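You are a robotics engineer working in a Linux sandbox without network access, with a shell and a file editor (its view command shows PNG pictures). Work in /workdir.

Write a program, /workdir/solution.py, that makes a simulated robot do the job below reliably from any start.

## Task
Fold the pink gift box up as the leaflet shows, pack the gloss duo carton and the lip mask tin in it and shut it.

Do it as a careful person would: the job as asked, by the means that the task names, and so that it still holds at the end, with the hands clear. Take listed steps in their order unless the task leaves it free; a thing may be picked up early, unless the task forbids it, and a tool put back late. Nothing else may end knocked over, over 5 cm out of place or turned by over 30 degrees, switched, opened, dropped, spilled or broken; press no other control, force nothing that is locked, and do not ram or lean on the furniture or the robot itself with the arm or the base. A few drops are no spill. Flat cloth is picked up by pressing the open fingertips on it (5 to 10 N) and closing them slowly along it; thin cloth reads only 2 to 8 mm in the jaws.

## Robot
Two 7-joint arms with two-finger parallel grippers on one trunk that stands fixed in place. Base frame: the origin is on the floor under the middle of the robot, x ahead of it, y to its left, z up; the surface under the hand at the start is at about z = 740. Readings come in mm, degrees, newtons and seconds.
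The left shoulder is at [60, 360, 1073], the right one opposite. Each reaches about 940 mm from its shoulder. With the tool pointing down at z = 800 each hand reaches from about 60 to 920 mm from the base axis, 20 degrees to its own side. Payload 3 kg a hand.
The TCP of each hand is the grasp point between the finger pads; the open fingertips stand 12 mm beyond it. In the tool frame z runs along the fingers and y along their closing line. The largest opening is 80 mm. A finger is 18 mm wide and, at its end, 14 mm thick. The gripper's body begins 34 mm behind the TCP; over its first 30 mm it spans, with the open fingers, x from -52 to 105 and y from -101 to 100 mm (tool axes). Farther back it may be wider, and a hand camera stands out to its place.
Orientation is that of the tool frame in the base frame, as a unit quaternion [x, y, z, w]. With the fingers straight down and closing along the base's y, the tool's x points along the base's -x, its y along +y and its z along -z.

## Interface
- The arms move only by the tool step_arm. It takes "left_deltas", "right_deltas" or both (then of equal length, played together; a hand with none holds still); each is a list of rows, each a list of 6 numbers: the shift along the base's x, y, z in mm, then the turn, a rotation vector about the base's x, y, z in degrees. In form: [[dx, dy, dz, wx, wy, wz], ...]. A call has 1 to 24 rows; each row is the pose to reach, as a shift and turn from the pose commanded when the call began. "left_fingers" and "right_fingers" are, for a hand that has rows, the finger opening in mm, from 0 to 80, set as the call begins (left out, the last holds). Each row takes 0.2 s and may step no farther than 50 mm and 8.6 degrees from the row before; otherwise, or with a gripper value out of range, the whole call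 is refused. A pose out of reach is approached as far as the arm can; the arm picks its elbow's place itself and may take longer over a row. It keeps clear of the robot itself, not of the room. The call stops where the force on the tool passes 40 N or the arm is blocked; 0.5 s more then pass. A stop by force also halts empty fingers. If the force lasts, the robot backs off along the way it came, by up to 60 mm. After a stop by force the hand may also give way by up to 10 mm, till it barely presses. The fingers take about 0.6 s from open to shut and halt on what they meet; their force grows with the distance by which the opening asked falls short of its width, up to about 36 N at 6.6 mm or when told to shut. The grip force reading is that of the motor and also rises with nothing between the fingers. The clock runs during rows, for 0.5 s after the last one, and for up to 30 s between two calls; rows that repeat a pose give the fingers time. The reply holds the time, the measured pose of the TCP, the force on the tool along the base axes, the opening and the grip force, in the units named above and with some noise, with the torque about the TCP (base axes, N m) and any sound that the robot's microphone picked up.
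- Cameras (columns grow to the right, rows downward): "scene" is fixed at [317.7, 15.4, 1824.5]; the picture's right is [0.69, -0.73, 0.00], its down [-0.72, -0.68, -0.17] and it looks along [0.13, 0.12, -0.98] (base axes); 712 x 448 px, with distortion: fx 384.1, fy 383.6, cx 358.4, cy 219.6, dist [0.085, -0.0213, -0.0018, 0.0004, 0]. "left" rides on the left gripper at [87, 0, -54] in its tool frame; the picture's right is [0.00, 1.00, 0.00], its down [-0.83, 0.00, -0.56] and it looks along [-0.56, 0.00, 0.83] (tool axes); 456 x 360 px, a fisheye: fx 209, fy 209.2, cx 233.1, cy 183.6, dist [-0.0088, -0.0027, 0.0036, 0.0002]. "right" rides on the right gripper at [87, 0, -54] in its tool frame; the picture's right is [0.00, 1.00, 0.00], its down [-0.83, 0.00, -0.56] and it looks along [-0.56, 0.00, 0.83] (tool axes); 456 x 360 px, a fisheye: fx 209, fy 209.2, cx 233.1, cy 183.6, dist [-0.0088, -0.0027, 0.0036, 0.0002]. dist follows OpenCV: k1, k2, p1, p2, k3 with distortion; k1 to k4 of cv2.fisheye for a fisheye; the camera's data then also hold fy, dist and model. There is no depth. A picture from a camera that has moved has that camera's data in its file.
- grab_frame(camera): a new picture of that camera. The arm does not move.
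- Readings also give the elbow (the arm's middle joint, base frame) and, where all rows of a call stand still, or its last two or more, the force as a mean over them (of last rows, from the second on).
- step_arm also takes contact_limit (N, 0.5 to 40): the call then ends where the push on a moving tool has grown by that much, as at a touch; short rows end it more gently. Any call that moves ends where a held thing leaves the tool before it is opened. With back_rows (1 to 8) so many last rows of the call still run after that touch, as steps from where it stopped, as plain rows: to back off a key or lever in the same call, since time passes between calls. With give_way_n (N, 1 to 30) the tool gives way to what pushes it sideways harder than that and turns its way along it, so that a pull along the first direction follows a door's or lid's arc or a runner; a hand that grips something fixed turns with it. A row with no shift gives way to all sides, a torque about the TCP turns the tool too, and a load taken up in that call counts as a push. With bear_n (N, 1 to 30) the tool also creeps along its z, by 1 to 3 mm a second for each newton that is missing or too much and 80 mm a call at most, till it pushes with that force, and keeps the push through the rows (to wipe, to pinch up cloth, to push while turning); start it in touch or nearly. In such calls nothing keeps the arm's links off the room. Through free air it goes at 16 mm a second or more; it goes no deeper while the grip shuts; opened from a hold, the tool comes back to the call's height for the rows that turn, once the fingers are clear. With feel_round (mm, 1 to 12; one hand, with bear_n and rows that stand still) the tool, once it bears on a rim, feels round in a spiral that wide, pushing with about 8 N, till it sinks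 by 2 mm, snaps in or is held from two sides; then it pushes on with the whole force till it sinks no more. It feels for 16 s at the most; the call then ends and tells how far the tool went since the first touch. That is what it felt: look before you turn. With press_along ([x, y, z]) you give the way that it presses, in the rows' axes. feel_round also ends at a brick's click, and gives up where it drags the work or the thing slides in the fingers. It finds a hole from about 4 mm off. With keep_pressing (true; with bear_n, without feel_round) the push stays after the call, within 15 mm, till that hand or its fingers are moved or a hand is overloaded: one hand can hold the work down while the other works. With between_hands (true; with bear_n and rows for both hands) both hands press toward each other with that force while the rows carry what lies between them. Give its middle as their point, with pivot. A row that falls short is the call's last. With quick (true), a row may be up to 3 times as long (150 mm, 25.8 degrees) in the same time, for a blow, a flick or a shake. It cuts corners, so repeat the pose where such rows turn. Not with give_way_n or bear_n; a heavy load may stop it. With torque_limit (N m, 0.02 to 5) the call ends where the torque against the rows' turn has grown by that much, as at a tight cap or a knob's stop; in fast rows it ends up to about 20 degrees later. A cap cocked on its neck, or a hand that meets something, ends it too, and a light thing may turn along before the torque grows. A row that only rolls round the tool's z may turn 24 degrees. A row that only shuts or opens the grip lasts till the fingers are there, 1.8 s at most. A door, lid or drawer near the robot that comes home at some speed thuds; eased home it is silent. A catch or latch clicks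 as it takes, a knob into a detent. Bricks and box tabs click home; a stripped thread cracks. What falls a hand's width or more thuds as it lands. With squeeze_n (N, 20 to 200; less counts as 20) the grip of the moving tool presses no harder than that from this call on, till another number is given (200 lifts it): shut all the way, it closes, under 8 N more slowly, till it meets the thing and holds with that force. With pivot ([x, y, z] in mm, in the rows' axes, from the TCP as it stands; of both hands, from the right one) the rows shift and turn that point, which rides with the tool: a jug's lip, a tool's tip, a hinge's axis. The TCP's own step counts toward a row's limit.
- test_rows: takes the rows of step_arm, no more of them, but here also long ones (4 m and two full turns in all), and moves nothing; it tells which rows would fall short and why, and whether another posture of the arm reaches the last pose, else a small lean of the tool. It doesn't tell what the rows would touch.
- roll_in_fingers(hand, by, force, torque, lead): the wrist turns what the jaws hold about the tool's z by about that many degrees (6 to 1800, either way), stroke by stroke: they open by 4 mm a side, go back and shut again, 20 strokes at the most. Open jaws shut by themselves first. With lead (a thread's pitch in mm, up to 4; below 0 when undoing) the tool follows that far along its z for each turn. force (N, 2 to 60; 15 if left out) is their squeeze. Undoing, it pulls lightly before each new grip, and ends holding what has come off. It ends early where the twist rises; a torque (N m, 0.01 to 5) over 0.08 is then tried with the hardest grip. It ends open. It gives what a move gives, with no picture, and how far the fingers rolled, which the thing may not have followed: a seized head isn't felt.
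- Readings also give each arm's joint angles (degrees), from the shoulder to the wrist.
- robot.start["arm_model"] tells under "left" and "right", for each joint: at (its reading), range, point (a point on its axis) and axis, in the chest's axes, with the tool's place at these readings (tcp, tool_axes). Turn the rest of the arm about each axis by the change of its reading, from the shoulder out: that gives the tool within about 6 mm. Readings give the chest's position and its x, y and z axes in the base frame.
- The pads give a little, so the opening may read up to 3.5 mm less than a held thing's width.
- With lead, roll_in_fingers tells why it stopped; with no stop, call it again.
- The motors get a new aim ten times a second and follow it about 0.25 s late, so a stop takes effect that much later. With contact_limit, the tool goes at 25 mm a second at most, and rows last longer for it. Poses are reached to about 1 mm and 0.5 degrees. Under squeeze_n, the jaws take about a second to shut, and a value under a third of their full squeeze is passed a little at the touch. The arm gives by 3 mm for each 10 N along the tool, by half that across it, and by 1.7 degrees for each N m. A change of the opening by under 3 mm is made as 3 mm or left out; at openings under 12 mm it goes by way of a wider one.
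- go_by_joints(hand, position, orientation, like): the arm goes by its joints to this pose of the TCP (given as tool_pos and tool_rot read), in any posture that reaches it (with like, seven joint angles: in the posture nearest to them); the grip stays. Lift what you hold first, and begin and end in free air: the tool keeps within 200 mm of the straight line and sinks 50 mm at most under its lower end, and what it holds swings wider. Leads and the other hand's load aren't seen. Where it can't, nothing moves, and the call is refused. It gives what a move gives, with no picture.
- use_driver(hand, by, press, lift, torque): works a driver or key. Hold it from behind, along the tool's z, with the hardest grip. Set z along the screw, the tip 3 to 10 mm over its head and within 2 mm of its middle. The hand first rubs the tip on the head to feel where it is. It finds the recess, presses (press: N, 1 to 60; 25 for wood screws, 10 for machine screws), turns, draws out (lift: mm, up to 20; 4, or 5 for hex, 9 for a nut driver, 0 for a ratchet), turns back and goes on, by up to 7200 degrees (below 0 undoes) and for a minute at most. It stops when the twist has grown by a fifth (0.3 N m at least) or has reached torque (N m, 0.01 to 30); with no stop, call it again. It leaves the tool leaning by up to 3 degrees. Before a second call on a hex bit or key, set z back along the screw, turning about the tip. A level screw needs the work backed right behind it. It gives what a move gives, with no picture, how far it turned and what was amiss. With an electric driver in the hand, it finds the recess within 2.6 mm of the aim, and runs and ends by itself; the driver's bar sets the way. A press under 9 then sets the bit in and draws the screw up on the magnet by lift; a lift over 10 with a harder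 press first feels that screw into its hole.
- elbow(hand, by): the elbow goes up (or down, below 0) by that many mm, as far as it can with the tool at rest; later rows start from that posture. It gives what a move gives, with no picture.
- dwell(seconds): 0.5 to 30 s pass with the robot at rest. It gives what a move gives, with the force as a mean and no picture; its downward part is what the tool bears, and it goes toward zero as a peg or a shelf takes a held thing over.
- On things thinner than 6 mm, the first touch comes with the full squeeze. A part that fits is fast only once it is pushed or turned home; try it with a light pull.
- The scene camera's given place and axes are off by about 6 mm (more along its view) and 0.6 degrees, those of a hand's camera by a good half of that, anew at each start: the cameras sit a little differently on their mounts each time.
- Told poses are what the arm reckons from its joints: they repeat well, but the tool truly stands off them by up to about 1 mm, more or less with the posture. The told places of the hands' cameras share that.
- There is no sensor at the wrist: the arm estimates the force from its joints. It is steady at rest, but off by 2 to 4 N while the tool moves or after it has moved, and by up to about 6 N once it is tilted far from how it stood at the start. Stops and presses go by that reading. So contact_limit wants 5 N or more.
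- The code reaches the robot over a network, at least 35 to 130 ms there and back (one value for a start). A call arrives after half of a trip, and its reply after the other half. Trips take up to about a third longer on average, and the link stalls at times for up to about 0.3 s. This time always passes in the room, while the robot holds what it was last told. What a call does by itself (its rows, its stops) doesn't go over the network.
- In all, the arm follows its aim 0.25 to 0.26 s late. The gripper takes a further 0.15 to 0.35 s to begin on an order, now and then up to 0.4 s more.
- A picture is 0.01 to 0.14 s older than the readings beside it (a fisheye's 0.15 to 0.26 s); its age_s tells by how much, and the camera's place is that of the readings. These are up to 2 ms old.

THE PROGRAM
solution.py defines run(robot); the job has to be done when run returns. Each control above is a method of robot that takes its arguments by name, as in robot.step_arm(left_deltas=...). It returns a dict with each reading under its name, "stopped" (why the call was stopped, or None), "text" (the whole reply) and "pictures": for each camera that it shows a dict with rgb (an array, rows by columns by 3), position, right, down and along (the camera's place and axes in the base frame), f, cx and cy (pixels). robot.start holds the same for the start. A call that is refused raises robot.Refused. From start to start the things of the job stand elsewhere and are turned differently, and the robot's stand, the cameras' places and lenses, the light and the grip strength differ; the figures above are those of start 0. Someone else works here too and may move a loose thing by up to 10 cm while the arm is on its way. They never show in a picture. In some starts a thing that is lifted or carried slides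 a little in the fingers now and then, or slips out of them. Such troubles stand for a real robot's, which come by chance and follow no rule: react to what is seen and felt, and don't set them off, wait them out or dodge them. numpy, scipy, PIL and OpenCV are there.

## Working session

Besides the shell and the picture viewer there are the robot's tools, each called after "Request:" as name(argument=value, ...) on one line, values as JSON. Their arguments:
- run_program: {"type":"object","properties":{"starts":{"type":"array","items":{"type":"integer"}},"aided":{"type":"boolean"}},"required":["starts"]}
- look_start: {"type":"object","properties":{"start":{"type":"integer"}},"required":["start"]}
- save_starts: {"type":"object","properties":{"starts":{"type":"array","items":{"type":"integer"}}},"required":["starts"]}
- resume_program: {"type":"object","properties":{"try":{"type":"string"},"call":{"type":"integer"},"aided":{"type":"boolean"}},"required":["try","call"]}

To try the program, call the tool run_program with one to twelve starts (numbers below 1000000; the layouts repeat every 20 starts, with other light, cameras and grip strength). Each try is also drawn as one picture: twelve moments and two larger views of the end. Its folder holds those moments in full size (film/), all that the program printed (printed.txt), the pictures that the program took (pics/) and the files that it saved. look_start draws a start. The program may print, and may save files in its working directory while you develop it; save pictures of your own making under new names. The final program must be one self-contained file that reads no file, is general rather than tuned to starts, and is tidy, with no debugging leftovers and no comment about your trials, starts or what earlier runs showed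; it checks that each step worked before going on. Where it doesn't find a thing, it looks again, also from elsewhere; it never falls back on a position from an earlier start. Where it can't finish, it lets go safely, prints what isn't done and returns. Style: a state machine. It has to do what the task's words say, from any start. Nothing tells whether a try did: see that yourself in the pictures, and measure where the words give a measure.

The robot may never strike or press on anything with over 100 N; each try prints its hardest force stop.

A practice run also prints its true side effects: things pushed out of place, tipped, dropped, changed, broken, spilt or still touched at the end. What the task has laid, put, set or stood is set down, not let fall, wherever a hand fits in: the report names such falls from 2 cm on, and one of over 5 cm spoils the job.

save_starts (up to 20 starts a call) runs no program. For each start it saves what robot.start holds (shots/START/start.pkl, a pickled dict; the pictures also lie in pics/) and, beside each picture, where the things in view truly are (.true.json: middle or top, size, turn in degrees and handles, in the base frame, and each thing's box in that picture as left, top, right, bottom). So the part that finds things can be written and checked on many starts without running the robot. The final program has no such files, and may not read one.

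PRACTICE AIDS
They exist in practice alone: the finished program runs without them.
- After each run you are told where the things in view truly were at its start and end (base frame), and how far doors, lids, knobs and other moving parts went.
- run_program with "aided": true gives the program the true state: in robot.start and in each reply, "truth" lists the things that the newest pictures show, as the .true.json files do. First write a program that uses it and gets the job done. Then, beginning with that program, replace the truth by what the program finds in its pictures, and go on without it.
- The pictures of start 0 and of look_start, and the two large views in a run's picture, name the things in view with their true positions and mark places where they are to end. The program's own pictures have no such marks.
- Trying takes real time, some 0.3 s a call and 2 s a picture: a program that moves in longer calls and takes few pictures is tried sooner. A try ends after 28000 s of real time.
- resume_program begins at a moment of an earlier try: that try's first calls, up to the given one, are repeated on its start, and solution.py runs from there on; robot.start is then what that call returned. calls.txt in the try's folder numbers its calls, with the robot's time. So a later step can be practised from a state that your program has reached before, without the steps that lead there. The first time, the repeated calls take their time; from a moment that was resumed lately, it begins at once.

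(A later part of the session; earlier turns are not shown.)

```bash
cd /workdir && ls && wc -l src/*.py && cat src/a_base.py src/b_model.py
```

```text
__pycache__
build.sh
core.py
dbg.py
dev.py
exp.py
kin.py
lib.py
mk.sh
mont.py
pics
pr.sh
runs
shots
solution.py
src
start0
t_cal.py
t_edge.py
t_find.py
t_find2.py
t_kin.py
t_leaf.py
t_rect.py
t_shape.py
tmp
vis.py
   52 src/a_base.py
  120 src/b_model.py
  169 src/c_view.py
  102 src/d_find.py
  107 src/e_arms.py
  228 src/f_bench.py
  334 src/g_job.py
 1112 total
"""Fold a mailer box from its flat blank, pack a carton and a tin in it and shut it.

Box frame: the origin lies on the table under the middle of the box's floor, v runs toward the
front wall, u across it away from the robot, z up. Lengths are in mm, angles in degrees.
"""
import math
import re
from collections import Counter, namedtuple

import cv2
import numpy as np
from scipy.spatial.transform import Rotation

TABLE_Z = 740.0
UP = np.array([0.0, 0.0, 1.0])
HANDS = ("left", "right")
NEAR, FAR = -1, 1


class Trouble(Exception):
    """A step went wrong; it may be tried again after a new look."""


class GiveUp(Exception):
    """The job cannot be finished."""


def sin(degrees):
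    return math.sin(math.radians(degrees))


def cos(degrees):
    return math.cos(math.radians(degrees))


def unit(vectors):
    vectors = np.asarray(vectors, float)
    return vectors / (np.linalg.norm(vectors, axis=-1, keepdims=True) + 1e-12)


def turn(axis, degrees):
    return Rotation.from_rotvec(unit(axis) * math.radians(degrees))


def wrap(degrees, period=360):
    return (degrees + period / 2) % period - period / 2


def grid(*axes):
    return np.stack(np.meshgrid(*axes, indexing="ij"), -1)


# ---------------------------------------------------------------- the card

HALF_CARD = 1.3
SIDE_HINGE, SIDE_EDGE = 91.5, 137.0
END_HINGE, EAR_HINGE = 81.5, 78.5
TOP_HINGE, INNER_HINGE, INNER_EDGE = 126.5, 133.5, 177.5
LID_HINGE, FLAP_HINGE, FLAP_EDGE = -127.0, -280.0, -316.0
WING_HINGE, WING_EDGE = 87.0, 123.5
WALL = 45.5


class Panel:
    """A convex piece of the blank. Its outline starts and ends on the crease that carries it."""

    def __init__(self, parent, outward, outline, creases=()):
        self.parent = parent
        self.outline = np.array(outline, float)
        self.pivot = np.r_[self.outline[0], HALF_CARD]
        self.axis = np.cross(np.r_[outward, 0.0], UP)
        sides = np.roll(self.outline, -1, 0) - self.outline
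        self.normals = unit(sides[:, ::-1] * [1, -1])
        self.normals *= np.sign(((self.outline - self.outline.mean(0)) * self.normals).sum(1))[:, None]
        self.limits = (self.outline * self.normals).sum(1)
        rim = []
        for i, side in enumerate(sides):
            count = int(np.linalg.norm(side) / 5)
            is_cut = i not in creases and i != len(sides) - 1
            for k in range(count if count > 1 else 0):
                point = self.outline[i] + side * (k + 1) / (count + 1)
                rim.append((*point, HALF_CARD, *self.normals[i], 0, is_cut))
        self.rim = np.array(rim)
        low, high = self.outline.min(0), self.outline.max(0)
        face = grid(np.arange(low[0] + 5, high[0], 14), np.arange(low[1] + 5, high[1], 14), [HALF_CARD]).reshape(-1, 3)
        self.face = face[self.covers(face, -4)]

    def covers(self, points, margin=0):
        return (points[:, :2] @ self.normals.T <= self.limits + margin).all(1)


def cut_blank():
    def mirrored(half):
        return half + [(-u, v) for u, v in half[::-1]]

    panels = {
        "floor": Panel(None, (0, 1), mirrored([(SIDE_HINGE, -END_HINGE), (SIDE_HINGE, END_HINGE)]), (0, 1, 2)),
        "front": Panel("floor", (0, 1), mirrored([(92, END_HINGE), (92, TOP_HINGE)]), (1,)),
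        "top": Panel("front", (0, 1), mirrored([(88, TOP_HINGE), (88, INNER_HINGE)]), (1,)),
        "inner": Panel("top", (0, 1), mirrored([(88.5, INNER_HINGE), (86, INNER_EDGE)])),
        "back": Panel("floor", (0, -1), mirrored([(92, -END_HINGE), (92, LID_HINGE)]), (1,)),
        "lid": Panel("back", (0, -1), mirrored([(WING_HINGE, LID_HINGE), (WING_HINGE, FLAP_HINGE)]), (0, 1, 2)),
        "flap": Panel("lid", (0, -1), mirrored([(82, FLAP_HINGE), (70.3, FLAP_EDGE)])),
    }
    side = [(SIDE_HINGE, -EAR_HINGE), (SIDE_EDGE, -EAR_HINGE), (SIDE_EDGE, EAR_HINGE), (SIDE_HINGE, EAR_HINGE)]
    front_ear = [(95, EAR_HINGE), (95, 137.5), (124, 137.5), (135, 119), (135, EAR_HINGE)]
    back_ear = [(95, -EAR_HINGE), (95, -130.4), (125, -130.4), (135, -110), (135, -EAR_HINGE)]
    wing = [(WING_HINGE, -132), (101, -139), (114, -154), (WING_EDGE, -174), (WING_EDGE, -259), (WING_HINGE, -273)]
    for e in (NEAR, FAR):
        flip = np.array([e, 1])
        panels["side", e] = Panel("floor", (e, 0), side * flip, (0, 2))
        panels["front ear", e] = Panel(("side", e), (0, 1), front_ear * flip)
        panels["back ear", e] = Panel(("side", e), (0, -1), back_ear * flip)
        panels["wing", e] = Panel("lid", (e, 0), wing * flip)
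    tabs = panels["inner"].rim
    panels["inner"].rim = tabs[(tabs[:, 4] < 0.9) | (abs(abs(tabs[:, 0]) - 49) > 21)]
    return panels


PANELS = cut_blank()
CREASES = [name for name in PANELS if name != "floor"]


class Box:
    """Where the box lies and how far each crease is folded."""

    def __init__(self, x, y, heading, folds=None):
        self.pose = np.array([x, y, heading], float)
        self.folds = dict(folds) if folds else dict.fromkeys(CREASES, 0.0)

    def copy(self):
        return Box(*self.pose, self.folds)

    @property
    def origin(self):
        return np.r_[self.pose[:2], TABLE_Z]

    @property
    def axes(self):
        v = np.array([cos(self.pose[2]), sin(self.pose[2]), 0])
        u = np.cross(v, UP)
        return np.column_stack([u if u[0] > 0 else -u, v, UP])

    def world(self, points):
        return self.origin + np.asarray(points, float) @ self.axes.T

    def local(self, points):
        return (np.asarray(points, float) - self.origin) @ self.axes

    def frames(self):
        """For each panel, the map (R, t) from the flat blank's coordinates to the base frame."""
        frames = {"floor": (self.axes, self.origin)}
        for name in CREASES:
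            panel = PANELS[name]
            R, t = frames[panel.parent]
            fold = cv2.Rodrigues(panel.axis * math.radians(self.folds[name]))[0]
            frames[name] = R @ fold, t + R @ (panel.pivot - fold @ panel.pivot)
        return frames


def first_hit(frames, eye, targets, but=None):
    """Along each ray from the eye, where the card is first met: 1 is at the target, inf nowhere."""
    nearest = np.full(len(targets), np.inf)
    for name, (R, t) in frames.items():
        if name != but:
            start, rays = (eye - t) @ R, (targets - eye) @ R
            along = (HALF_CARD - start[2]) / (rays[:, 2] + 1e-9)
            met = (along > 0) & (along < nearest) & PANELS[name].covers(start + along[:, None] * rays, 0.5)
            nearest[met] = along[met]
    return nearest
```

```bash
cd /workdir && cat src/c_view.py src/e_arms.py
```

```text
# ---------------------------------------------------------------- pictures

def hand_boxes(opening, with_camera):
    """Boxes (low and high corner, tool frame) that enclose a hand."""
    gap = opening / 2
    boxes = [((-36, -106, -110), (36, 106, -31))]
    for inner, outer, x, z in ((gap - 2, gap + 18, 12, (-12, 14)), (gap + 2, gap + 48, 16, (-36, -8))):
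        boxes += [((-x, inner, z[0]), (x, outer, z[1])), ((-x, -outer, z[0]), (x, -inner, z[1]))]
    if with_camera:
        boxes += [((-58, -30, -120), (112, 30, -36)), ((-80, -80, -350), (80, 80, -110))]
    return np.array(boxes, float)


class View:
    """A hand camera's picture, with its colours measured against the grey of the table."""

    def __init__(self, hand, picture, hands, mount):
        self.hand, self.picture = hand, picture
        self.hands = [(p, r.as_matrix(), hand_boxes(w, h != hand)) for h, (p, r, w) in hands.items()]
        self.aim(mount)
        rgb = cv2.GaussianBlur(picture["rgb"].astype(np.float32), (0, 0), 0.7) + 4
        red, blue = np.log(rgb[..., 0] / rgb[..., 1]), np.log(rgb[..., 2] / rgb[..., 1])
        grey = (rgb[..., 1] > 60) & (np.hypot(red, blue) < 0.22)
        red0, blue0 = (np.median(red[grey]), np.median(blue[grey])) if grey.any() else (0.0, 0.0)
        self.red, self.blue = red - red0, blue - blue0
        self.light = np.log(rgb.mean(2))
        hue = np.clip((self.blue + 0.2) / 0.12, 0, 1) * np.clip((0.55 - self.blue) / 0.15, 0, 1)
        self.pink = np.clip((self.red - 0.08) / 0.16, 0, 1) * hue
        self.rose = (rgb[..., 0] * math.exp(-red0) - rgb[..., 1]) * hue

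    def aim(self, mount):
        """Correct the given camera by its mount's error: a shift and a turn in its own axes."""
        axes = np.column_stack([self.picture[k] for k in ("right", "down", "along")])
        self.eye = np.asarray(self.picture["position"]) + axes @ mount[:3]
        self.axes = axes @ cv2.Rodrigues(np.radians(mount[3:]))[0]

    def project(self, points):
        c, k = self.picture, self.picture["dist"]
        ray = (points - self.eye) @ self.axes
        radius = np.hypot(ray[..., 0], ray[..., 1]) + 1e-9
        angle = np.arctan2(radius, ray[..., 2])
        a2 = angle * angle
        scale = angle * (1 + a2 * (k[0] + a2 * (k[1] + a2 * (k[2] + a2 * k[3])))) / radius
        return ray[..., :2] * scale[..., None] * [c["f"], c["fy"]] + [c["cx"], c["cy"]]

    def in_frame(self, pixels):
        size = np.array(self.light.shape[::-1])
        return (abs(pixels - size / 2) < size / 2 - 5).all(-1) & (np.linalg.norm(pixels - size / 2, axis=-1) < 0.47 * size[0])

    def sees(self, points):
        """Which points lie in the picture and not behind a hand."""
        seen = self.in_frame(self.project(points))
        for position, R, boxes in self.hands:
            start, rays = (self.eye - position) @ R, (points - self.eye) @ R + 1e-9
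            for low, high in boxes:
                a, b = (low - start) / rays, (high - start) / rays
                enter, leave = np.minimum(a, b).max(-1), np.maximum(a, b).min(-1)
                seen &= (enter > leave) | (leave < 0) | (enter > 1)
        return seen

    @staticmethod
    def read(image, pixels):
        flat = pixels.reshape(-1, 2).astype(np.float32)
        rows = np.resize(flat, (len(flat) // 1024 + 1, 1024, 2)) if len(flat) else np.zeros((1, 1, 2), np.float32)
        values = cv2.remap(image.astype(np.float32, copy=False), rows, None, cv2.INTER_LINEAR)
        return values.ravel()[:len(flat)].reshape(pixels.shape[:-1])

    def at(self, image, points):
        return self.read(image, self.project(points))


# ---------------------------------------------------------------- fitting the box to pictures

Edges = namedtuple("Edges", "name flat pixels normals open_behind beyond")


def visible_edges(frames, view, names):
    """Points of the panels' rims that show as edges, with the picture's outward normal at each."""
    found = []
    for name in names:
        R, t = frames[name]
        rim = PANELS[name].rim
        flat, outward, is_cut = rim[:, :3].copy(), rim[:, 3:6] @ R.T, rim[:, 6] > 0
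        rays = unit(flat @ R.T + t - view.eye)
        facing = -rays @ R[:, 2]
        flat[:, 2] += HALF_CARD * np.sign(facing) * is_cut
        along = np.cross(R[:, 2], outward)
        across = unit(np.cross(rays, along))
        across *= np.sign((across * outward).sum(1))[:, None]
        flat += HALF_CARD * (across @ R) * ~is_cut[:, None]
        points = flat @ R.T + t
        beyond = points + 4 * across
        distance = np.linalg.norm(points - view.eye, axis=1)
        behind = (first_hit(frames, view.eye, beyond, name) - 1) * distance
        keep = (abs(facing) > 0.1) & (first_hit(frames, view.eye, points - across, name) > 1 - 2 / distance)
        keep &= (np.isinf(behind) | (is_cut & (behind > 8))) & view.sees(beyond) & view.sees(points - 3 * across)
        if keep.any():
            points, along, beyond = points[keep], along[keep], beyond[keep]
            pixels = view.project(points)
            normals = unit((view.project(points + along) - pixels)[:, ::-1] * [1, -1])
            normals *= np.sign(((view.project(beyond) - pixels) * normals).sum(1))[:, None]
            found.append(Edges(name, flat[keep], pixels, normals, np.isinf(behind[keep]), beyond))
    return found


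def contrast(view, edges, reach):
    """How much the card's colour falls off across each edge, at offsets up to reach pixels."""
    offsets = np.arange(-reach - 1.5, reach + 1.6, 0.5)
    rose = view.read(view.rose, edges.pixels[:, None] + offsets[:, None] * edges.normals[:, None])
    fall = (rose[:, :-6] - rose[:, 6:]) / np.maximum(rose.max(1, keepdims=True), 8)
    return offsets[3:-3], np.where(edges.open_behind[:, None], fall, abs(fall))


def locate_edges(view, edges, reach):
    """For each edge point, the offset in pixels at which the picture has it, and a weight."""
    offsets, fall = contrast(view, edges, reach)
    best = (fall * (1 - 0.3 * (offsets / reach) ** 2)).argmax(1)
    strength = fall[np.arange(len(fall)), best]
    peak = np.maximum(fall - 0.6 * strength[:, None], 0) * (abs(offsets - offsets[best, None]) <= 1.5)
    weight = np.clip((strength - 0.12) / 0.25, 0, 1) * (abs(offsets[best]) < reach)
    return peak @ offsets / (peak.sum(1) + 1e-9), weight * np.where(edges.open_behind, 1, 0.3)


def refine(box, views, creases=(), reaches=(8, 5, 3, 2.5), mounts=None):
    """Fit the box's pose, the given creases and, if given, the camera mounts to the edges seen.

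    Returns the share of the box's outline that the pictures bear out."""
    creases, hands = list(creases), list(mounts or ())
    spread = np.r_[30, 30, 10, [6] * len(creases), ([3] * 3 + [0.35] * 3) * len(hands)]
    values = np.concatenate([box.pose, [box.folds[c] for c in creases]] + [mounts[h] for h in hands])
    prior = np.r_[values[:3 + len(creases)], np.zeros(6 * len(hands))]

    def apply(values):
        box.pose = values[:3].copy()
        box.folds.update(zip(creases, values[3:]))
        for hand, mount in zip(hands, values[3 + len(creases):].reshape(-1, 6)):
            mounts[hand] = mount.copy()
        for view in views if hands else ():
            view.aim(mounts[view.hand])
        return box.frames()

    def across(frames):
        return np.concatenate([(view.project(e.flat @ frames[e.name][0].T + frames[e.name][1]) * e.normals).sum(1)
                               for view, e in seen])

    for reach in reaches:
        frames = apply(values)
        seen = [(view, e) for view in views for e in visible_edges(frames, view, PANELS)]
        outline = np.concatenate([e.open_behind for _, e in seen] + [[]]) > 0
        if outline.sum() < 30:
            return 0.0
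        offsets, weights = map(np.concatenate, zip(*(locate_edges(view, e, reach) for view, e in seen)))
        here = across(frames)
        slopes = np.column_stack([(across(apply(values + step)) - here) / 0.05 for step in 0.05 * np.eye(len(values))])
        change = np.zeros(len(values))
        for scale in np.geomspace(reach, max(0.6, reach / 6), 5):
            misses = offsets - slopes @ change
            weighted = slopes.T * weights / (1 + (misses / scale) ** 2) ** 2
            change = np.linalg.solve(weighted @ slopes + np.diag(spread ** -2.0),
                                     weighted @ offsets + (prior - values) / spread ** 2)
        values = values + change
    apply(values)
    return float(((abs(offsets - slopes @ change) < 1.5) & (weights > 0.3))[outline].mean())




def fit(box, views, creases=()):
    return refine(box, views, creases)


# ---------------------------------------------------------------- the arms

MOST_ROWS = 24
FINGERTIP = 12.0
CAMERA_PLACE, CAMERA_TILT = np.array([87.0, 0.0, -54.0]), 34.2

Pose = namedtuple("Pose", "position rotation")


def oriented(z, x):
    return Rotation.from_matrix(np.column_stack([x, np.cross(z, x), z]))


def camera_at(eye, ahead, tilt):
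    """The tool pose that has the camera look down from the eye, tilted ahead, where the fingers are."""
    ahead, tilt = np.asarray(ahead, float), tilt - CAMERA_TILT
    rotation = oriented(ahead * sin(tilt) - UP * cos(tilt), -ahead * cos(tilt) - UP * sin(tilt))
    return Pose(eye - rotation.apply(CAMERA_PLACE), rotation)


def shifted(pose, shift):
    return Pose(pose.position + shift, pose.rotation)


def difference(start, goal):
    """The shift and the turn from one pose to another, as step_arm takes them."""
    return np.r_[goal.position - start.position, (goal.rotation * start.rotation.inv()).as_rotvec(degrees=True)].tolist()


def rows_along(start, way, step, twist):
    rows = []
    for goal in way:
        shift, spin = np.reshape(difference(start, goal), (2, 3))
        count = math.ceil(max(1, np.linalg.norm(shift) / step, np.linalg.norm(spin) / twist))
        rows += [Pose(start.position + k * shift, Rotation.from_rotvec(k * spin, degrees=True) * start.rotation)
                 for k in np.linspace(0, 1, count + 1)[1:]]
        start = goal
    return rows


class Arms:
    """Moves the hands along lists of poses and keeps the latest readings."""

    def __init__(self, robot):
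        self.robot, self.reply = robot, robot.start
        self.aims = {hand: self.pose(hand) for hand in HANDS}
        self.clicks = 0
        self.carrying = None

    def pose(self, hand):
        return Pose(np.array(self.reply[f"{hand}_tool_pos"], float), Rotation.from_quat(self.reply[f"{hand}_tool_rot"]))

    def opening(self, hand):
        return self.reply[f"{hand}_gripper_width"]

    def force(self, hand):
        return np.array(self.reply[f"{hand}_force"], float)

    def take_bearings(self, hands):
        """Reckon the next moves from where these hands stand."""
        self.aims.update({hand: self.pose(hand) for hand in hands})

    def picture(self, hand):
        return self.robot.grab_frame(camera=hand)["pictures"][hand]

    def call(self, control, **arguments):
        try:
            self.reply = getattr(self.robot, control)(**arguments)
        except self.robot.Refused as refusal:
            raise Trouble(f"{control} was refused: {refusal}") from refusal
        self.clicks += self.reply["text"].count("click")

    def move(self, ways, fingers=None, step=40, twist=7.5, settle=0, leeway=12, **options):
        """Play each hand's way, all together. Only a move with a contact_limit may be stopped."""
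        rows = {hand: rows_along(self.aims[hand], way, step, twist) for hand, way in ways.items()}
        count = max(map(len, rows.values())) + settle
        rows = {hand: (poses + poses[-1:] * count)[:count] for hand, poses in rows.items()}
        deltas = {f"{hand}_deltas": [difference(self.aims[hand], pose) for pose in poses[:MOST_ROWS]] for hand, poses in rows.items()}
        self.call("step_arm", **deltas, **{f"{hand}_fingers": width for hand, width in (fingers or {}).items()}, **options)
        done, stop = min(count, MOST_ROWS), self.reply["stopped"]
        if stop:
            self.take_bearings(HANDS)
            if "contact_limit" in options and "left the tool" not in stop:
                return
            if self.carrying or "left the tool" not in stop:
                raise Trouble(f"the arm {stop}")
            done = min(int(re.search(r"\d+", stop).group()), count) - 1
        else:
            self.aims.update({hand: poses[done - 1] for hand, poses in rows.items()})
            short = [hand for hand in rows if f"{hand} hand out of reach" in self.reply["text"]]
            self.take_bearings(rows if "bear_n" in options else short)
            if any(np.linalg.norm(self.aims[hand].position - rows[hand][done - 1].position) > leeway for hand in short):
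                raise Trouble("a pose is out of reach")
        if done < count:
            self.move({hand: poses[done:] for hand, poses in rows.items()}, None, 45, 8, 0, leeway, **options)

    def set_fingers(self, hand, opening, squeeze=200, settle=5):
        self.move({hand: [self.aims[hand]]}, {hand: opening}, settle=settle, squeeze_n=squeeze)
        return self.opening(hand)

    def lift(self, hand, height=80):
        self.move({hand: [shifted(self.aims[hand], UP * z) for z in (10, height)]})

    def wait(self, seconds):
        self.call("dwell", seconds=seconds)
```

```bash
cd /workdir && cat src/f_bench.py
```

```text
# ---------------------------------------------------------------- looking at the box and handling it

Good = namedtuple("Good", "name find hand length width spot heading")
GOODS = (Good("gloss duo carton", find_carton, "left", CARTON_LENGTH, CARTON_WIDTH, (0, 12), 0),
         Good("lip mask tin", find_tin, "right", TIN_WIDTH, TIN_WIDTH, (0, -44), 90))


class Bench:
    """What the robot knows of the table, and the hand movements that the job is made of."""

    def __init__(self, robot):
        self.arms = Arms(robot)
        self.mounts = {hand: np.zeros(6) for hand in HANDS}
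        self.box = Box(0, 0, 0)
        self.front, self.rear = HANDS
        self.places = {}

    def end_of(self, hand):
        return 1 if hand == self.front else -1

    def fingertips_at(self, point, along, camera_side, spot):
        axes = self.box.axes
        return Pose(self.box.world(point) - axes @ (spot + FINGERTIP * along), oriented(axes @ along, axes @ camera_side))

    def abreast(self, hand, point, lean=35, roll=0, top=-9, far=0):
        """Fingers side by side across the box, the hand leaning to its own end with the camera on top.

        The point is met by the spot of the fingertips that lies so far to the top and the far side."""
        end = self.end_of(hand)
        along, camera_side, across = turn((0, 1, 0), roll).apply(
            [(0, -end * sin(lean), -cos(lean)), (0, -end * cos(lean), sin(lean)), (1, 0, 0)])
        return self.fingertips_at(point, along, camera_side, top * camera_side + far * across)

    def in_line(self, point, lean=0, ahead=0):
        """One finger ahead of the other along the box, the hand leaning toward the front."""
        along, across = turn((1, 0, 0), -lean).apply([(0, 0, -1), (0, 1, 0)])
        return self.fingertips_at(point, along, np.array([-1.0, 0, 0]), ahead * across)

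    def look(self, hands=HANDS):
        state = {hand: (*self.arms.pose(hand), self.arms.opening(hand)) for hand in HANDS}
        return [View(hand, self.arms.picture(hand), state, self.mounts[hand]) for hand in hands]

    def track(self, views, creases=()):
        """Bring the box's pose and the given creases up to date. Returns how far the box has moved."""
        before = self.box.copy()
        if fit(self.box, views, creases) < 0.5:
            self.box.pose = before.pose.copy()
            find_box(self.box, views)
            if fit(self.box, views, creases) < 0.5:
                self.box = before
                raise Trouble("the box is not to be made out")
        ends = [(0, END_HINGE, 0), (0, FLAP_HINGE, 0)]
        return np.linalg.norm(self.box.world(ends) - before.world(ends), axis=1).max()

    def inspect(self, expected=None, rear_eye=-240):
        """Look at the box from above with both hands and measure the creases that should have changed."""
        expected = expected or {}
        self.box.folds.update(expected)
        ways = {}
        for hand, v in ((self.front, 170), (self.rear, rear_eye)):
            goal = camera_at(self.box.world((30, v, 260)), self.end_of(hand) * self.box.axes[:, 1], -11)
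            rise = max(0, min(goal.position[2], TABLE_Z + 120) - self.arms.aims[hand].position[2])
            ways[hand] = [shifted(self.arms.aims[hand], UP * rise), goal]
        self.arms.move(ways, dict.fromkeys(HANDS, 80), settle=1, leeway=150)
        self.track(self.look(), list(expected))

    def hover(self, ways, fingers):
        """Go to the end of ways() and stay over the box, wherever a last look finds it."""
        for _ in range(4):
            self.arms.move(ways(), fingers, settle=2)
            self.arms.take_bearings(ways())
            if self.track(self.look(list(ways()))) < 8:
                return
        raise Trouble("the box keeps moving")

    def press(self, hand, pose_at, force):
        """Bear down with this force on what lies at height 0 of pose_at(height)."""
        self.arms.move({hand: [pose_at(5)]})
        idle, height = self.arms.force(hand)[2], 0.7 - force / 6
        for _ in range(5):
            self.arms.move({hand: [pose_at(height)]}, step=3, settle=1)
            missing = force - (self.arms.force(hand)[2] - idle)
            if missing < 2.5:
                return
            height -= max(0.7, missing / 5)
        raise Trouble("the hand finds nothing to bear on")

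    def hold(self, hand, u, v, force=18, lean=42, opening=60):
        """Keep a flat part of the card down on the table with the fingertips."""
        def pose_at(height):
            return self.abreast(hand, (u, v, 2 * HALF_CARD + height), lean)

        self.hover(lambda: {hand: [pose_at(75)]}, {hand: opening})
        self.press(hand, pose_at, force)
        self.track(self.look([hand]))

    def break_flanks(self, v, hinge, length):
        """Push in on the edges of two opposite flat panels and lift them, which breaks their creases."""
        def both(stops, **options):
            self.arms.move(ways(stops), **options)

        def ways(stops):
            return {hand: [self.abreast(hand, (e * u, v + e * apart, z), 35, e * roll, far=e * 40) for u, z, roll, apart in stops]
                    for hand, e in ((self.front, FAR), (self.rear, NEAR))}

        edge = hinge + length
        self.hover(lambda: ways([(edge + 13, 100, 3, 60)]), dict.fromkeys(HANDS, 80))
        both([(edge + 9, 8, 3, 10)])
        both([(edge + 5, -1, 3, 10)], step=2, settle=1)
        both([(edge - 7, -1.5, 3, 10), (edge - 7, -1.5, 3, 10), (edge - 9, 4, -2, 10)], step=1.5, settle=2)
        both([(hinge - 11 + length * cos(a), length * sin(a), -2, 10) for a in range(10, 45, 5)], step=5, settle=1)
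        both([(edge + 4, length * sin(40), 0, 10), (edge + 10, 70, 0, 40)], step=10)

    def fold_over(self, hand, pose_at, hinge, length, slope, angle):
        """Get a finger under a raised panel, stand it up and hold it past upright so that it sets.

        pose_at(x, z) puts the finger's pad at x, measured outward, and height z."""
        reach, rising = length - 11, []
        for a in range(20, 91, 10):
            z = min(max(5, length * sin(a) - 10), reach)
            slant = (length * sin(a) - z) * math.tan(math.radians(min(slope, 90 - a)))
            rising.append(pose_at(hinge + length * cos(a) - slant - 2 + 4 * sin(a), z))
        over = [pose_at(hinge + reach * cos(a) + 2 * sin(a), reach * sin(a) + 2 - 2 * cos(a)) for a in np.linspace(100, angle, 6)]
        self.arms.move({hand: [pose_at(hinge + length + 10, 75)]}, {hand: 60})
        self.arms.move({hand: [pose_at(hinge + length + 8, 5)]})
        self.arms.move({hand: rising}, step=5, settle=1)
        self.arms.move({hand: over}, step=8)
        self.arms.wait(4)
        self.arms.move({hand: over[::-1] + [pose_at(hinge + 10, reach), pose_at(hinge + 24, reach)]}, step=8)
        self.arms.move({hand: [pose_at(hinge + 24, 75)]}, step=20)

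    def fold_flank(self, e, v, hinge, length, angle):
        self.fold_over(self.rear, lambda u, z: self.abreast(self.rear, (e * u, v, z), 35, e * 12, far=e * 30),
                       hinge, length, 12, angle)

    def fold_ear(self, hand, e):
        """Sweep the shut fingers round a corner of the floor, so that the ear there turns inward."""
        def pose_at(a, z=30, off=16):
            point = e * (90 - 38 * sin(a) + off * cos(a)), self.end_of(hand) * (EAR_HINGE + 38 * cos(a) + off * sin(a)), z
            return self.abreast(hand, point, 30, top=0)

        over = [pose_at(a) for a in np.linspace(100, 155, 6)]
        self.arms.move({hand: [pose_at(0, 90, 30), pose_at(0, 30, 30)]}, {hand: 0})
        self.arms.move({hand: [pose_at(a) for a in range(0, 91, 10)] + over}, step=10)
        self.arms.wait(4)
        self.arms.move({hand: over[::-1] + [pose_at(90), pose_at(80), pose_at(70), pose_at(70, 90)]}, step=15)

    def straighten_side(self, hand, e):
        stops = (124, 75), (124, 32), (105, 32), (119, 32), (119, 75)
        way = [self.abreast(hand, (e * u, self.end_of(hand) * 50, z), 30, top=0) for u, z in stops]
        self.arms.move({hand: way[:2]}, {hand: 0})
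        self.arms.move({hand: way[2:3]}, step=6, settle=1)
        self.arms.move({hand: way[3:]}, step=15)

    def tray_grip(self, angle):
        """The front hand's pose on the front wall when the tray's rear is tipped up by this angle."""
        return self.in_line((0, END_HINGE - 3.5 + 28 * sin(angle), 28 + min(angle, 1)), angle)

    def grip_tray(self):
        self.hover(lambda: {self.front: [self.in_line((0, 78, 100))]}, {self.front: 40})
        self.arms.move({self.front: [self.tray_grip(0)]}, step=15)
        if not 4 < self.arms.set_fingers(self.front, 0) < 16:
            raise Trouble("the front wall is not between the fingers")

    def slip_under_lid(self, u, v, opening, shift=0):
        """Tip the tray up by its front wall, slide the rear fingers under the lid's end and set it down."""
        arms, front, rear = self.arms, self.front, self.rear
        self.grip_tray()
        arms.move({front: [self.tray_grip(7)]}, twist=2)
        self.box.pose[:2] += shift * self.box.axes[:2, 0]
        arms.move({front: [self.tray_grip(7)]}, step=10)
        nose = [self.abreast(rear, (u, v + dv, z), 42, top=9) for dv, z in ((-30, 80), (-30, 15), (0, 14))]
        arms.move({rear: nose[:2]}, {rear: opening}, step=25)
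        arms.move({rear: nose[2:]}, step=8)
        arms.move({front: [self.tray_grip(0)]}, twist=2)

    def under_lid(self, angle):
        """The rear fingers under the lid while it swings up with the back wall."""
        point = 0, -END_HINGE - 185 * cos(angle) - HALF_CARD * sin(angle), 185 * sin(angle) - max(0, 14 - angle / 3)
        return self.abreast(self.rear, point, min(60, 42 + angle / 2), top=9)

    def over_good(self, place, height):
        """Fingers down, astride a good that lies along the place's heading."""
        return Pose(np.r_[place.centre, TABLE_Z + height + FINGERTIP],
                    oriented(-UP, (-cos(place.heading), -sin(place.heading), 0)))

    def find_good(self, good):
        """Look for a good from over where it was last seen, then from farther up and around."""
        arms, hand = self.arms, good.hand
        last = self.places.get(good.name, np.array([500.0, 350.0 if hand == "left" else -300.0]))
        for dx, dy, z in ((-60, 0, 240), (-80, 60, 400), (-80, -120, 420), (-20, 150, 420)):
            arms.move({hand: [camera_at(np.r_[last + (dx, dy), TABLE_Z + z], (1, 0, 0), 25)]}, {hand: 80}, settle=1, leeway=150)
            place = good.find(self.look([hand])[0])
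            if place:
                self.places[good.name] = place.centre
                return place
        raise Trouble(f"the {good.name} is not to be seen")

    def pick(self, good, place):
        arms, hand = self.arms, good.hand
        for _ in range(4):
            aim = Place(place.centre, place.heading or 0)
            arms.move({hand: [self.over_good(aim, 75)]}, {hand: 80}, settle=1)
            place = good.find(self.look([hand])[0])
            if not place:
                raise Trouble(f"the {good.name} is no longer under the hand")
            self.places[good.name] = place.centre
            if np.linalg.norm(place.centre - aim.centre) < 10:
                break
        heading = aim.heading + wrap((place.heading or 0) - aim.heading, 180)
        arms.move({hand: [self.over_good(Place(place.centre, heading), z) for z in (35, 6)]}, step=15)
        if abs(arms.set_fingers(hand, 0, squeeze=25, settle=8) - good.width + 2) > 5:
            raise Trouble(f"the {good.name} is not between the fingers")
        arms.carrying = good
        arms.move({hand: [shifted(arms.aims[hand], UP * 12)]}, step=6)

    def put(self, good, stops, floor):
        """Carry the held good through (place, height of its underside) stops and set it down."""
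        arms, hand = self.arms, good.hand
        for place, height in stops:
            arms.move({hand: [self.over_good(place, height + 6)]}, step=25, twist=6)
            self.places[good.name] = arms.pose(hand).position[:2]
        arms.move({hand: [self.over_good(place, floor + 4)]}, step=4, settle=1, contact_limit=6)
        arms.carrying = None
        arms.set_fingers(hand, good.width + 9)
        arms.lift(hand, 90)
```

```bash
cd /workdir && cat src/g_job.py
```

```text
# ---------------------------------------------------------------- the job

EDGE_MARGIN = 158.0
LEAFLET_MARGIN = 212.0
WORKROOM = 335.0
SURVEYS = ((370, 290, -250), (300, 150, -380), (440, 420, -120), (330, 330, -200))


class Job(Bench):
    """The state machine: each state does one step, checks it and returns the next state."""

    def __init__(self, robot):
        super().__init__(robot)
        self.station = None
        self.visits = Counter()

    def require(self, creases, least, most=180):
        for crease in creases:
            if not least <= self.box.folds[crease] <= most:
                raise Trouble(f"the {crease} stands at {self.box.folds[crease]:.0f} degrees")

    def survey(self):
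        """Find the blank, the goods and the free part of the table, and set the cameras right on the blank."""
        x, *ys = SURVEYS[(self.visits["survey"] - 1) % len(SURVEYS)]
        self.arms.move({hand: [camera_at((x, y, TABLE_Z + 440), (1, 0, 0), 15)] for hand, y in zip(HANDS, ys)},
                       dict.fromkeys(HANDS, 0), settle=2, leeway=150)
        views = self.look()
        edge, self.box = find_table_edge(views), Box(500, 0, 90)
        if edge is None or find_box(self.box, views) < 0.35:
            raise Trouble("the table's edge or the blank is not to be seen")
        for good in GOODS:
            place = good.find(views[HANDS.index(good.hand)])
            if place:
                self.places[good.name] = place.centre
        x, y, _ = self.box.world((0, (INNER_EDGE + FLAP_EDGE) / 2, 0))
        for eyes in ([((max(x - 150, 360), y + e * 180), (1, 0, 0), 25) for e in (1, -1)],
                     [((x + 30, y + e * 250), (0, e, 0), -11) for e in (1, -1)]):
            self.arms.move({hand: [camera_at((*eye, TABLE_Z + 265), ahead, tilt)] for hand, (eye, ahead, tilt) in zip(HANDS, eyes)},
                           dict.fromkeys(HANDS, 80), settle=2, leeway=150)
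            views += self.look()
        if refine(self.box, views, reaches=(10, 6, 3, 2.5, 2.5), mounts=self.mounts) < 0.85:
            raise Trouble("the pictures of the blank do not agree")
        self.choose_station(edge, find_leaflet_foot(views, edge[:, 0].mean() + 290))
        return self.clear_goods

    def choose_station(self, edge, foot):
        """Where the blank is best folded: square to the table, clear of the robot and of the leaflet."""
        facing = 1 if self.box.axes[1, 1] > 0 else -1
        self.front, self.rear = HANDS[::facing]
        nearest = edge[abs(edge[:, 1]) < 300, 0].max() + EDGE_MARGIN
        farthest = nearest if foot is None else foot[abs(foot[:, 1]) < 200, 0].min(initial=np.inf) - LEAFLET_MARGIN
        self.station = Box(max(nearest, min(farthest, 520)), 30 * facing, 90 * facing)

    def clear_goods(self):
        """Set the goods out of the room that the hands need."""
        for good in GOODS:
            place = self.find_good(good)
            end, v = self.end_of(good.hand), self.station.local(np.r_[place.centre, TABLE_Z])[1]
            if end * v < WORKROOM + good.width / 2 + (good.length - good.width) / 2 * abs(sin(place.heading or 0)):
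                spot = self.station.world((15, end * (WORKROOM + good.width / 2 + 15), 0))
                self.pick(good, place)
                self.put(good, [(Place(spot[:2], 0), 12)], 0)
                return self.clear_goods
        return self.square_up

    def square_up(self):
        """Drag the blank to its station under the fingertips of both hands."""
        marks = np.array([(0, END_HINGE, 0), (0, FLAP_HINGE, 0)])
        for _ in range(6):
            self.inspect()
            if (abs(self.station.local(self.box.world(marks)) - marks) < (8, 15, 1)).all():
                return self.start_sides
            self.drag()
        raise Trouble("the blank does not follow the fingers")

    def drag(self):
        def fingertips(hand, box, height):
            outward = self.end_of(hand) * self.station.axes[:, 1]
            along, camera_side = -outward * sin(20) - UP * cos(20), -outward * cos(20) + UP * sin(20)
            point = box.world((0, 60 if hand == self.front else -180, 2 * HALF_CARD + height))
            return Pose(point - FINGERTIP * along + 9 * camera_side, oriented(along, camera_side))

        self.hover(lambda: {hand: [fingertips(hand, self.box, 60)] for hand in HANDS}, dict.fromkeys(HANDS, 0))
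        self.arms.move({hand: [fingertips(hand, self.box, height) for height in (6, 0)] for hand in HANDS}, step=20)
        change = self.station.pose - self.box.pose
        change[2] = wrap(change[2])
        steps = np.linspace(0, 1, 2 + int(np.linalg.norm(change * (1, 1, 3)) / 4))
        between = [Box(*(self.box.pose + k * change)) for k in np.r_[0, 0, steps]]
        self.arms.move({hand: [fingertips(hand, box, 0) for box in between] for hand in HANDS}, bear_n=8, press_along=[0, 0, -1])
        self.box = between[-1]

    def start_sides(self):
        self.break_flanks(0, 91, 46)
        sides = [("side", e) for e in (NEAR, FAR)]
        self.inspect(dict.fromkeys(sides, 22))
        self.require(sides, 12)
        return self.fold_sides

    def fold_sides(self):
        sides = [("side", e) for e in (NEAR, FAR)]
        self.hold(self.front, 0, 114)
        for side in sides:
            if self.box.folds[side] < 75:
                self.fold_flank(side[1], 10, 91, 46, 157)
        self.inspect(dict.fromkeys(sides, 83))
        self.require(sides, 75)
        return self.fold_back_ears

    def fold_ears(self, kind, hand, holder, force):
        ears = [(kind, e) for e in (FAR, NEAR)]
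        self.hold(holder, 0, 114 if holder == self.front else -122, force)
        for ear in ears:
            if self.box.folds[ear] < 70:
                self.fold_ear(hand, ear[1])
                self.straighten_side(hand, ear[1])
        self.inspect({**dict.fromkeys(ears, 85), ("side", NEAR): 85, ("side", FAR): 85})
        self.require(ears, 70)

    def fold_back_ears(self):
        self.fold_ears("back ear", self.rear, self.front, 24)
        return self.fold_front_ears

    def fold_front_ears(self):
        self.fold_ears("front ear", self.front, self.rear, 24)
        return self.start_roll

    def start_roll(self):
        """Break the crease at the front wall's top by pushing in on the blank's end and lifting it."""
        def pad(v, z, lean):
            return self.in_line((0, v, z), lean, ahead=20)

        arms, front, edge = self.arms, self.front, 178
        self.hold(self.rear, 0, -122, 24)
        arms.move({front: [pad(edge + 10, 80, 5), pad(edge + 8, 8, 5)]}, {front: 40})
        arms.move({front: [pad(edge + 5, -1, 5)]}, step=2, settle=1)
        arms.move({front: [pad(edge - 5, -1, 5)]}, step=1.5, settle=1)
        arms.move({front: [pad(edge - 6.3, 3, 1)]}, step=1.5, settle=1)
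        arms.move({front: [pad(123 + 48 * cos(a), 48 * sin(a), a / 3) for a in range(10, 56, 5)]}, step=5, settle=5)
        arms.move({front: [pad(edge + 4, 34, 18), pad(edge + 15, 80, 10)]}, step=10)
        self.inspect({"top": 17, "inner": 3, "front": 0})
        return self.crease_roll

    def crease_roll(self):
        self.hold(self.rear, 0, -122, 24)
        self.fold_over(self.front, lambda v, z: self.in_line((0, v, z), 15, ahead=30), 129, 50, 15, 150)
        self.inspect({"top": 77, "inner": 5, "front": 0})
        return self.raise_front

    def raise_front(self):
        """Take the standing inner wall between the fingers and carry the front wall up by it."""
        def grip(front, inner, push=0, beyond=13):
            reach = 45 - push
            point = 0, END_HINGE + reach * cos(front) + beyond * cos(inner - 3), 1.5 + reach * sin(front) + beyond * sin(inner - 3)
            return self.in_line(point, 90 - inner)

        arms, front = self.arms, self.front
        self.hold(self.rear, 0, -122, 24)
        arms.move({front: [grip(0, 83, beyond=65)]}, {front: 40})
        arms.move({front: [grip(0, 83)]}, step=10)
        print("w", arms.set_fingers(front, 0))
        arms.move({front: [grip(0, 83, 7)]}, step=2, settle=1)
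        arms.move({front: [grip(a, min(83 + a, 118), 7 - a / 15) for a in range(10, 100, 10)]}, step=4, twist=4)
        arms.wait(2)
        arms.set_fingers(front, 80)
        arms.move({front: [self.in_line((0, 90, 75), -15), self.in_line((0, 110, 110))]}, step=15)
        self.inspect({"front": 45, "top": 60, "inner": 5})
        return self.lock_front

    def lock_front(self):
        """Push the front wall upright, roll the inner wall over the ears and pinch its tabs home."""
        def pad(v, z, lean, opening):
            return self.in_line((0, v, z), lean, ahead=opening / 2)

        arms, front = self.arms, self.front
        self.hold(self.rear, 0, -122, 24)
        arms.move({front: [pad(175, 90, 35, 50), pad(170, 32, 35, 50)]}, {front: 50}, step=20)
        arms.move({front: [pad(84, 32, 35, 50), pad(82, 33, 35, 50)]}, step=5, settle=1)
        arms.move({front: [pad(83, 34, 35, 42)]}, {front: 42}, settle=3)
        arms.move({front: [pad(83, 34, 3, 42), pad(83, 30, 0, 42), pad(83, 20, 0, 42)]}, step=3, twist=3, settle=1)
        arms.move({front: [self.in_line((0, 72, 20))]}, step=3)
        arms.set_fingers(front, 26)
        arms.move({front: [self.in_line((0, 71, 15)), self.in_line((0, 71, 6))]}, step=2, settle=1)
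        arms.move({front: [self.in_line((0, 77, 6))]}, step=3)
        print("w", arms.set_fingers(front, 0, settle=8), arms.clicks)
        arms.set_fingers(front, 40)
        self.inspect({"front": 90, "top": 84, "inner": 96, ("side", NEAR): 89, ("side", FAR): 89, ("front ear", NEAR): 90, ("front ear", FAR): 90})
        print("clicks", arms.clicks)
        return self.shift_tray

    def shift_tray(self):
        """Draw the tray forward by its front wall, so that the lid comes between the arms."""
        self.grip_tray()
        self.box.pose = np.r_[self.station.world((0, 140, 0))[:2], self.station.pose[2]]
        self.arms.move({self.front: [shifted(self.arms.aims[self.front], UP), self.tray_grip(2)]}, step=15, twist=2)
        self.arms.move({self.front: [self.tray_grip(0)]})
        self.arms.set_fingers(self.front, 40)
        self.inspect()
        return self.start_wings

    def start_wings(self):
        self.break_flanks(-210, 87, 35)
        wings = [("wing", e) for e in (NEAR, FAR)]
        self.inspect(dict.fromkeys(wings, 22))
        self.require(wings, 12)
        return self.fold_wings

    def fold_wings(self):
        wings = [("wing", e) for e in (NEAR, FAR)]
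        self.hold(self.front, 0, -150, lean=33)
        for wing in wings:
            if self.box.folds[wing] < 88:
                self.fold_flank(wing[1], -240, 87, 35, 172)
        self.inspect(dict.fromkeys(wings, 94))
        self.require(wings, 88)
        return self.fold_flap

    def fold_flap(self):
        def nose(v, z):
            return self.abreast(self.rear, (-30, v, z), 42, top=9)

        arms, front, rear = self.arms, self.front, self.rear
        self.slip_under_lid(-30, -304, 0)
        arms.set_fingers(front, 40)
        arms.lift(front)
        self.press_lid()
        arms.move({rear: [nose(FLAP_HINGE - 26 * cos(a) - 2.5 * sin(a), 26 * sin(a)) for a in np.linspace(60, 105, 5)]}, step=5)
        arms.wait(4)
        arms.move({rear: [nose(-305, 26), nose(-320, 80)]}, step=8)
        self.inspect({"flap": 56, "lid": 0, "back": 0})
        self.require(["flap"], 42, 72)
        return self.raise_back

    def press_lid(self):
        def pose_at(height):
            return self.abreast(self.front, (45, -195, 2 * HALF_CARD + height), 30)

        self.arms.move({self.front: [self.abreast(self.front, (45, -100, 110), 30), pose_at(70)]}, {self.front: 0})
        self.press(self.front, pose_at, 18)
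        self.track(self.look([self.front]))

    def raise_back(self):
        arms, front, rear = self.arms, self.front, self.rear
        self.slip_under_lid(0, -268, 40, shift=55)
        arms.move({rear: [self.under_lid(a) for a in range(10, 101, 10)]}, step=15)
        arms.wait(5)
        arms.move({rear: [self.under_lid(a) for a in range(80, 29, -10)] + [self.abreast(rear, (0, -310, 80), 50, top=9)]}, step=20)
        arms.set_fingers(front, 40)
        self.inspect({"back": 42, "lid": 0}, rear_eye=-400)
        self.require(["back"], 25)
        return self.pack

    def pack(self):
        for good in GOODS:
            place = self.find_good(good)
            u, v, _ = self.box.local(np.r_[place.centre, TABLE_Z])
            if abs(u) < SIDE_HINGE and abs(v) < END_HINGE:
                continue
            self.pick(good, place)
            across = wrap(self.box.pose[2] - 90, 180)
            turned = across + good.heading * (1 if good.hand == "left" else -1)
            route = [(0, 150)] if v > 0 else [(-162, -370), (-162, good.spot[1])]
            stops = [(point, across, 12) for point in route]
            stops += [(route[-1], across, WALL + 12), (good.spot, turned, WALL + 12), (good.spot, turned, 14)]
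            self.put(good, [(Place(self.box.world((*point, 0))[:2], heading), height) for point, heading, height in stops], 2 * HALF_CARD)
            self.inspect(rear_eye=-400)
        return self.bend_lid

    def bend_lid(self):
        """Swing the back wall up against the ears and crease the lid over it."""
        def pushing(b):
            lean = 62 - b / 3
            off = HALF_CARD + 9 * abs(sin(lean - 90 + b))
            return self.abreast(rear, (0, -END_HINGE + 130 * sin(b) - off * cos(b), WALL + 130 * cos(b) + off * sin(b)), lean, top=0)

        def on_front_wall(height):
            return self.abreast(front, (0, 80, WALL + 0.5 + height), 65)

        arms, front, rear = self.arms, self.front, self.rear
        arms.move({front: [self.abreast(front, (0, 110, 130), 30), on_front_wall(40)]}, {front: 60})
        self.press(front, on_front_wall, 14)
        arms.move({rear: [self.abreast(rear, (0, -340, 100), 50, top=9)]}, {rear: 40})
        arms.move({rear: [self.under_lid(a) for a in range(22, 96, 8)] + [pushing(b) for b in range(12, 67, 6)]}, step=15)
        arms.wait(3)
        arms.move({rear: [pushing(b) for b in (50, 35, 20, 5, -10)] + [self.abreast(rear, (0, -170, 200), 30)]}, step=20)
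        self.box.folds.update(back=49, lid=35)
        self.track(self.look(), ["back", "lid"])
        return self.shut_lid

    def shut_lid(self):
        """Bring the lid down with one finger behind the back wall, while the other hand tucks the flap in."""
        def straddle(b):
            if b < 57:
                lean, reach = np.interp(b, [10, 45, 57], [55, 38, 41]), np.interp(b, [0, 20, 45, 57], [125, 115, 76, 71])
                off = HALF_CARD + 14 * max(0, sin(90 - b - lean))
                return self.in_line((0, -END_HINGE + reach * sin(b) - off * cos(b), WALL + reach * cos(b) + off * sin(b)), -lean, ahead=40)
            gap = HALF_CARD - 3 * cos(b) + 12.5 * sin(b)
            return self.in_line((0, -84.5, 33), b - 90 - math.degrees(math.asin(gap / 80)), ahead=-40)

        def nose(v, z, lean=58):
            return self.abreast(front, (0, v, z), lean, top=9)

        def tucking(a):
            off = HALF_CARD + 9 * abs(sin(a - 148))
            return self.abreast(front, (0, 62.3 + 24 * sin(a) - off * cos(a), 97.8 + 24 * cos(a) + off * sin(a)), 58, top=0)

        arms, front, rear = self.arms, self.front, self.rear
        arms.move({rear: [self.in_line((0, -170, 230), -30, ahead=40), self.in_line((0, -160, 165), -55, ahead=40)]}, {rear: 80})
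        arms.move({rear: [straddle(b) for b in range(0, 46, 5)]}, step=12, settle=1)
        arms.move({rear: [straddle(b) for b in (50, 57, 62, 66)]}, step=8, settle=1)
        arms.move({front: [nose(76, 70, 65), nose(108, 74), nose(108, 108)]}, step=12)
        arms.move({rear: [straddle(70)]}, step=5)
        arms.move({front: [tucking(a) for a in range(115, 170, 10)] + [nose(65, 76)]}, step=5, settle=1)
        arms.move({rear: [straddle(75), straddle(79)], front: [nose(66.5, 67), nose(68.5, 66)]}, step=3, settle=1)
        arms.move({front: [nose(110, 72), nose(130, 100)]}, step=10)
        arms.move({rear: [straddle(b) for b in (85, 90, 92)]}, step=3, settle=1)
        arms.wait(5)
        away = self.box.axes @ [0, -1, 0]
        arms.move({rear: [shifted(arms.aims[rear], 6 * away + 5 * UP), shifted(arms.aims[rear], 30 * away + 80 * UP)]}, step=15)
        self.inspect({"back": 88, "lid": 93, "flap": 85}, rear_eye=-190)
        return None

    def recover(self):
        raise GiveUp("no recovery yet")

    def run(self, state=None):
        state = state or self.survey
        while state:
            self.visits[state.__name__] += 1
            state = self.enter(state)

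    def enter(self, state):
        return state()
```

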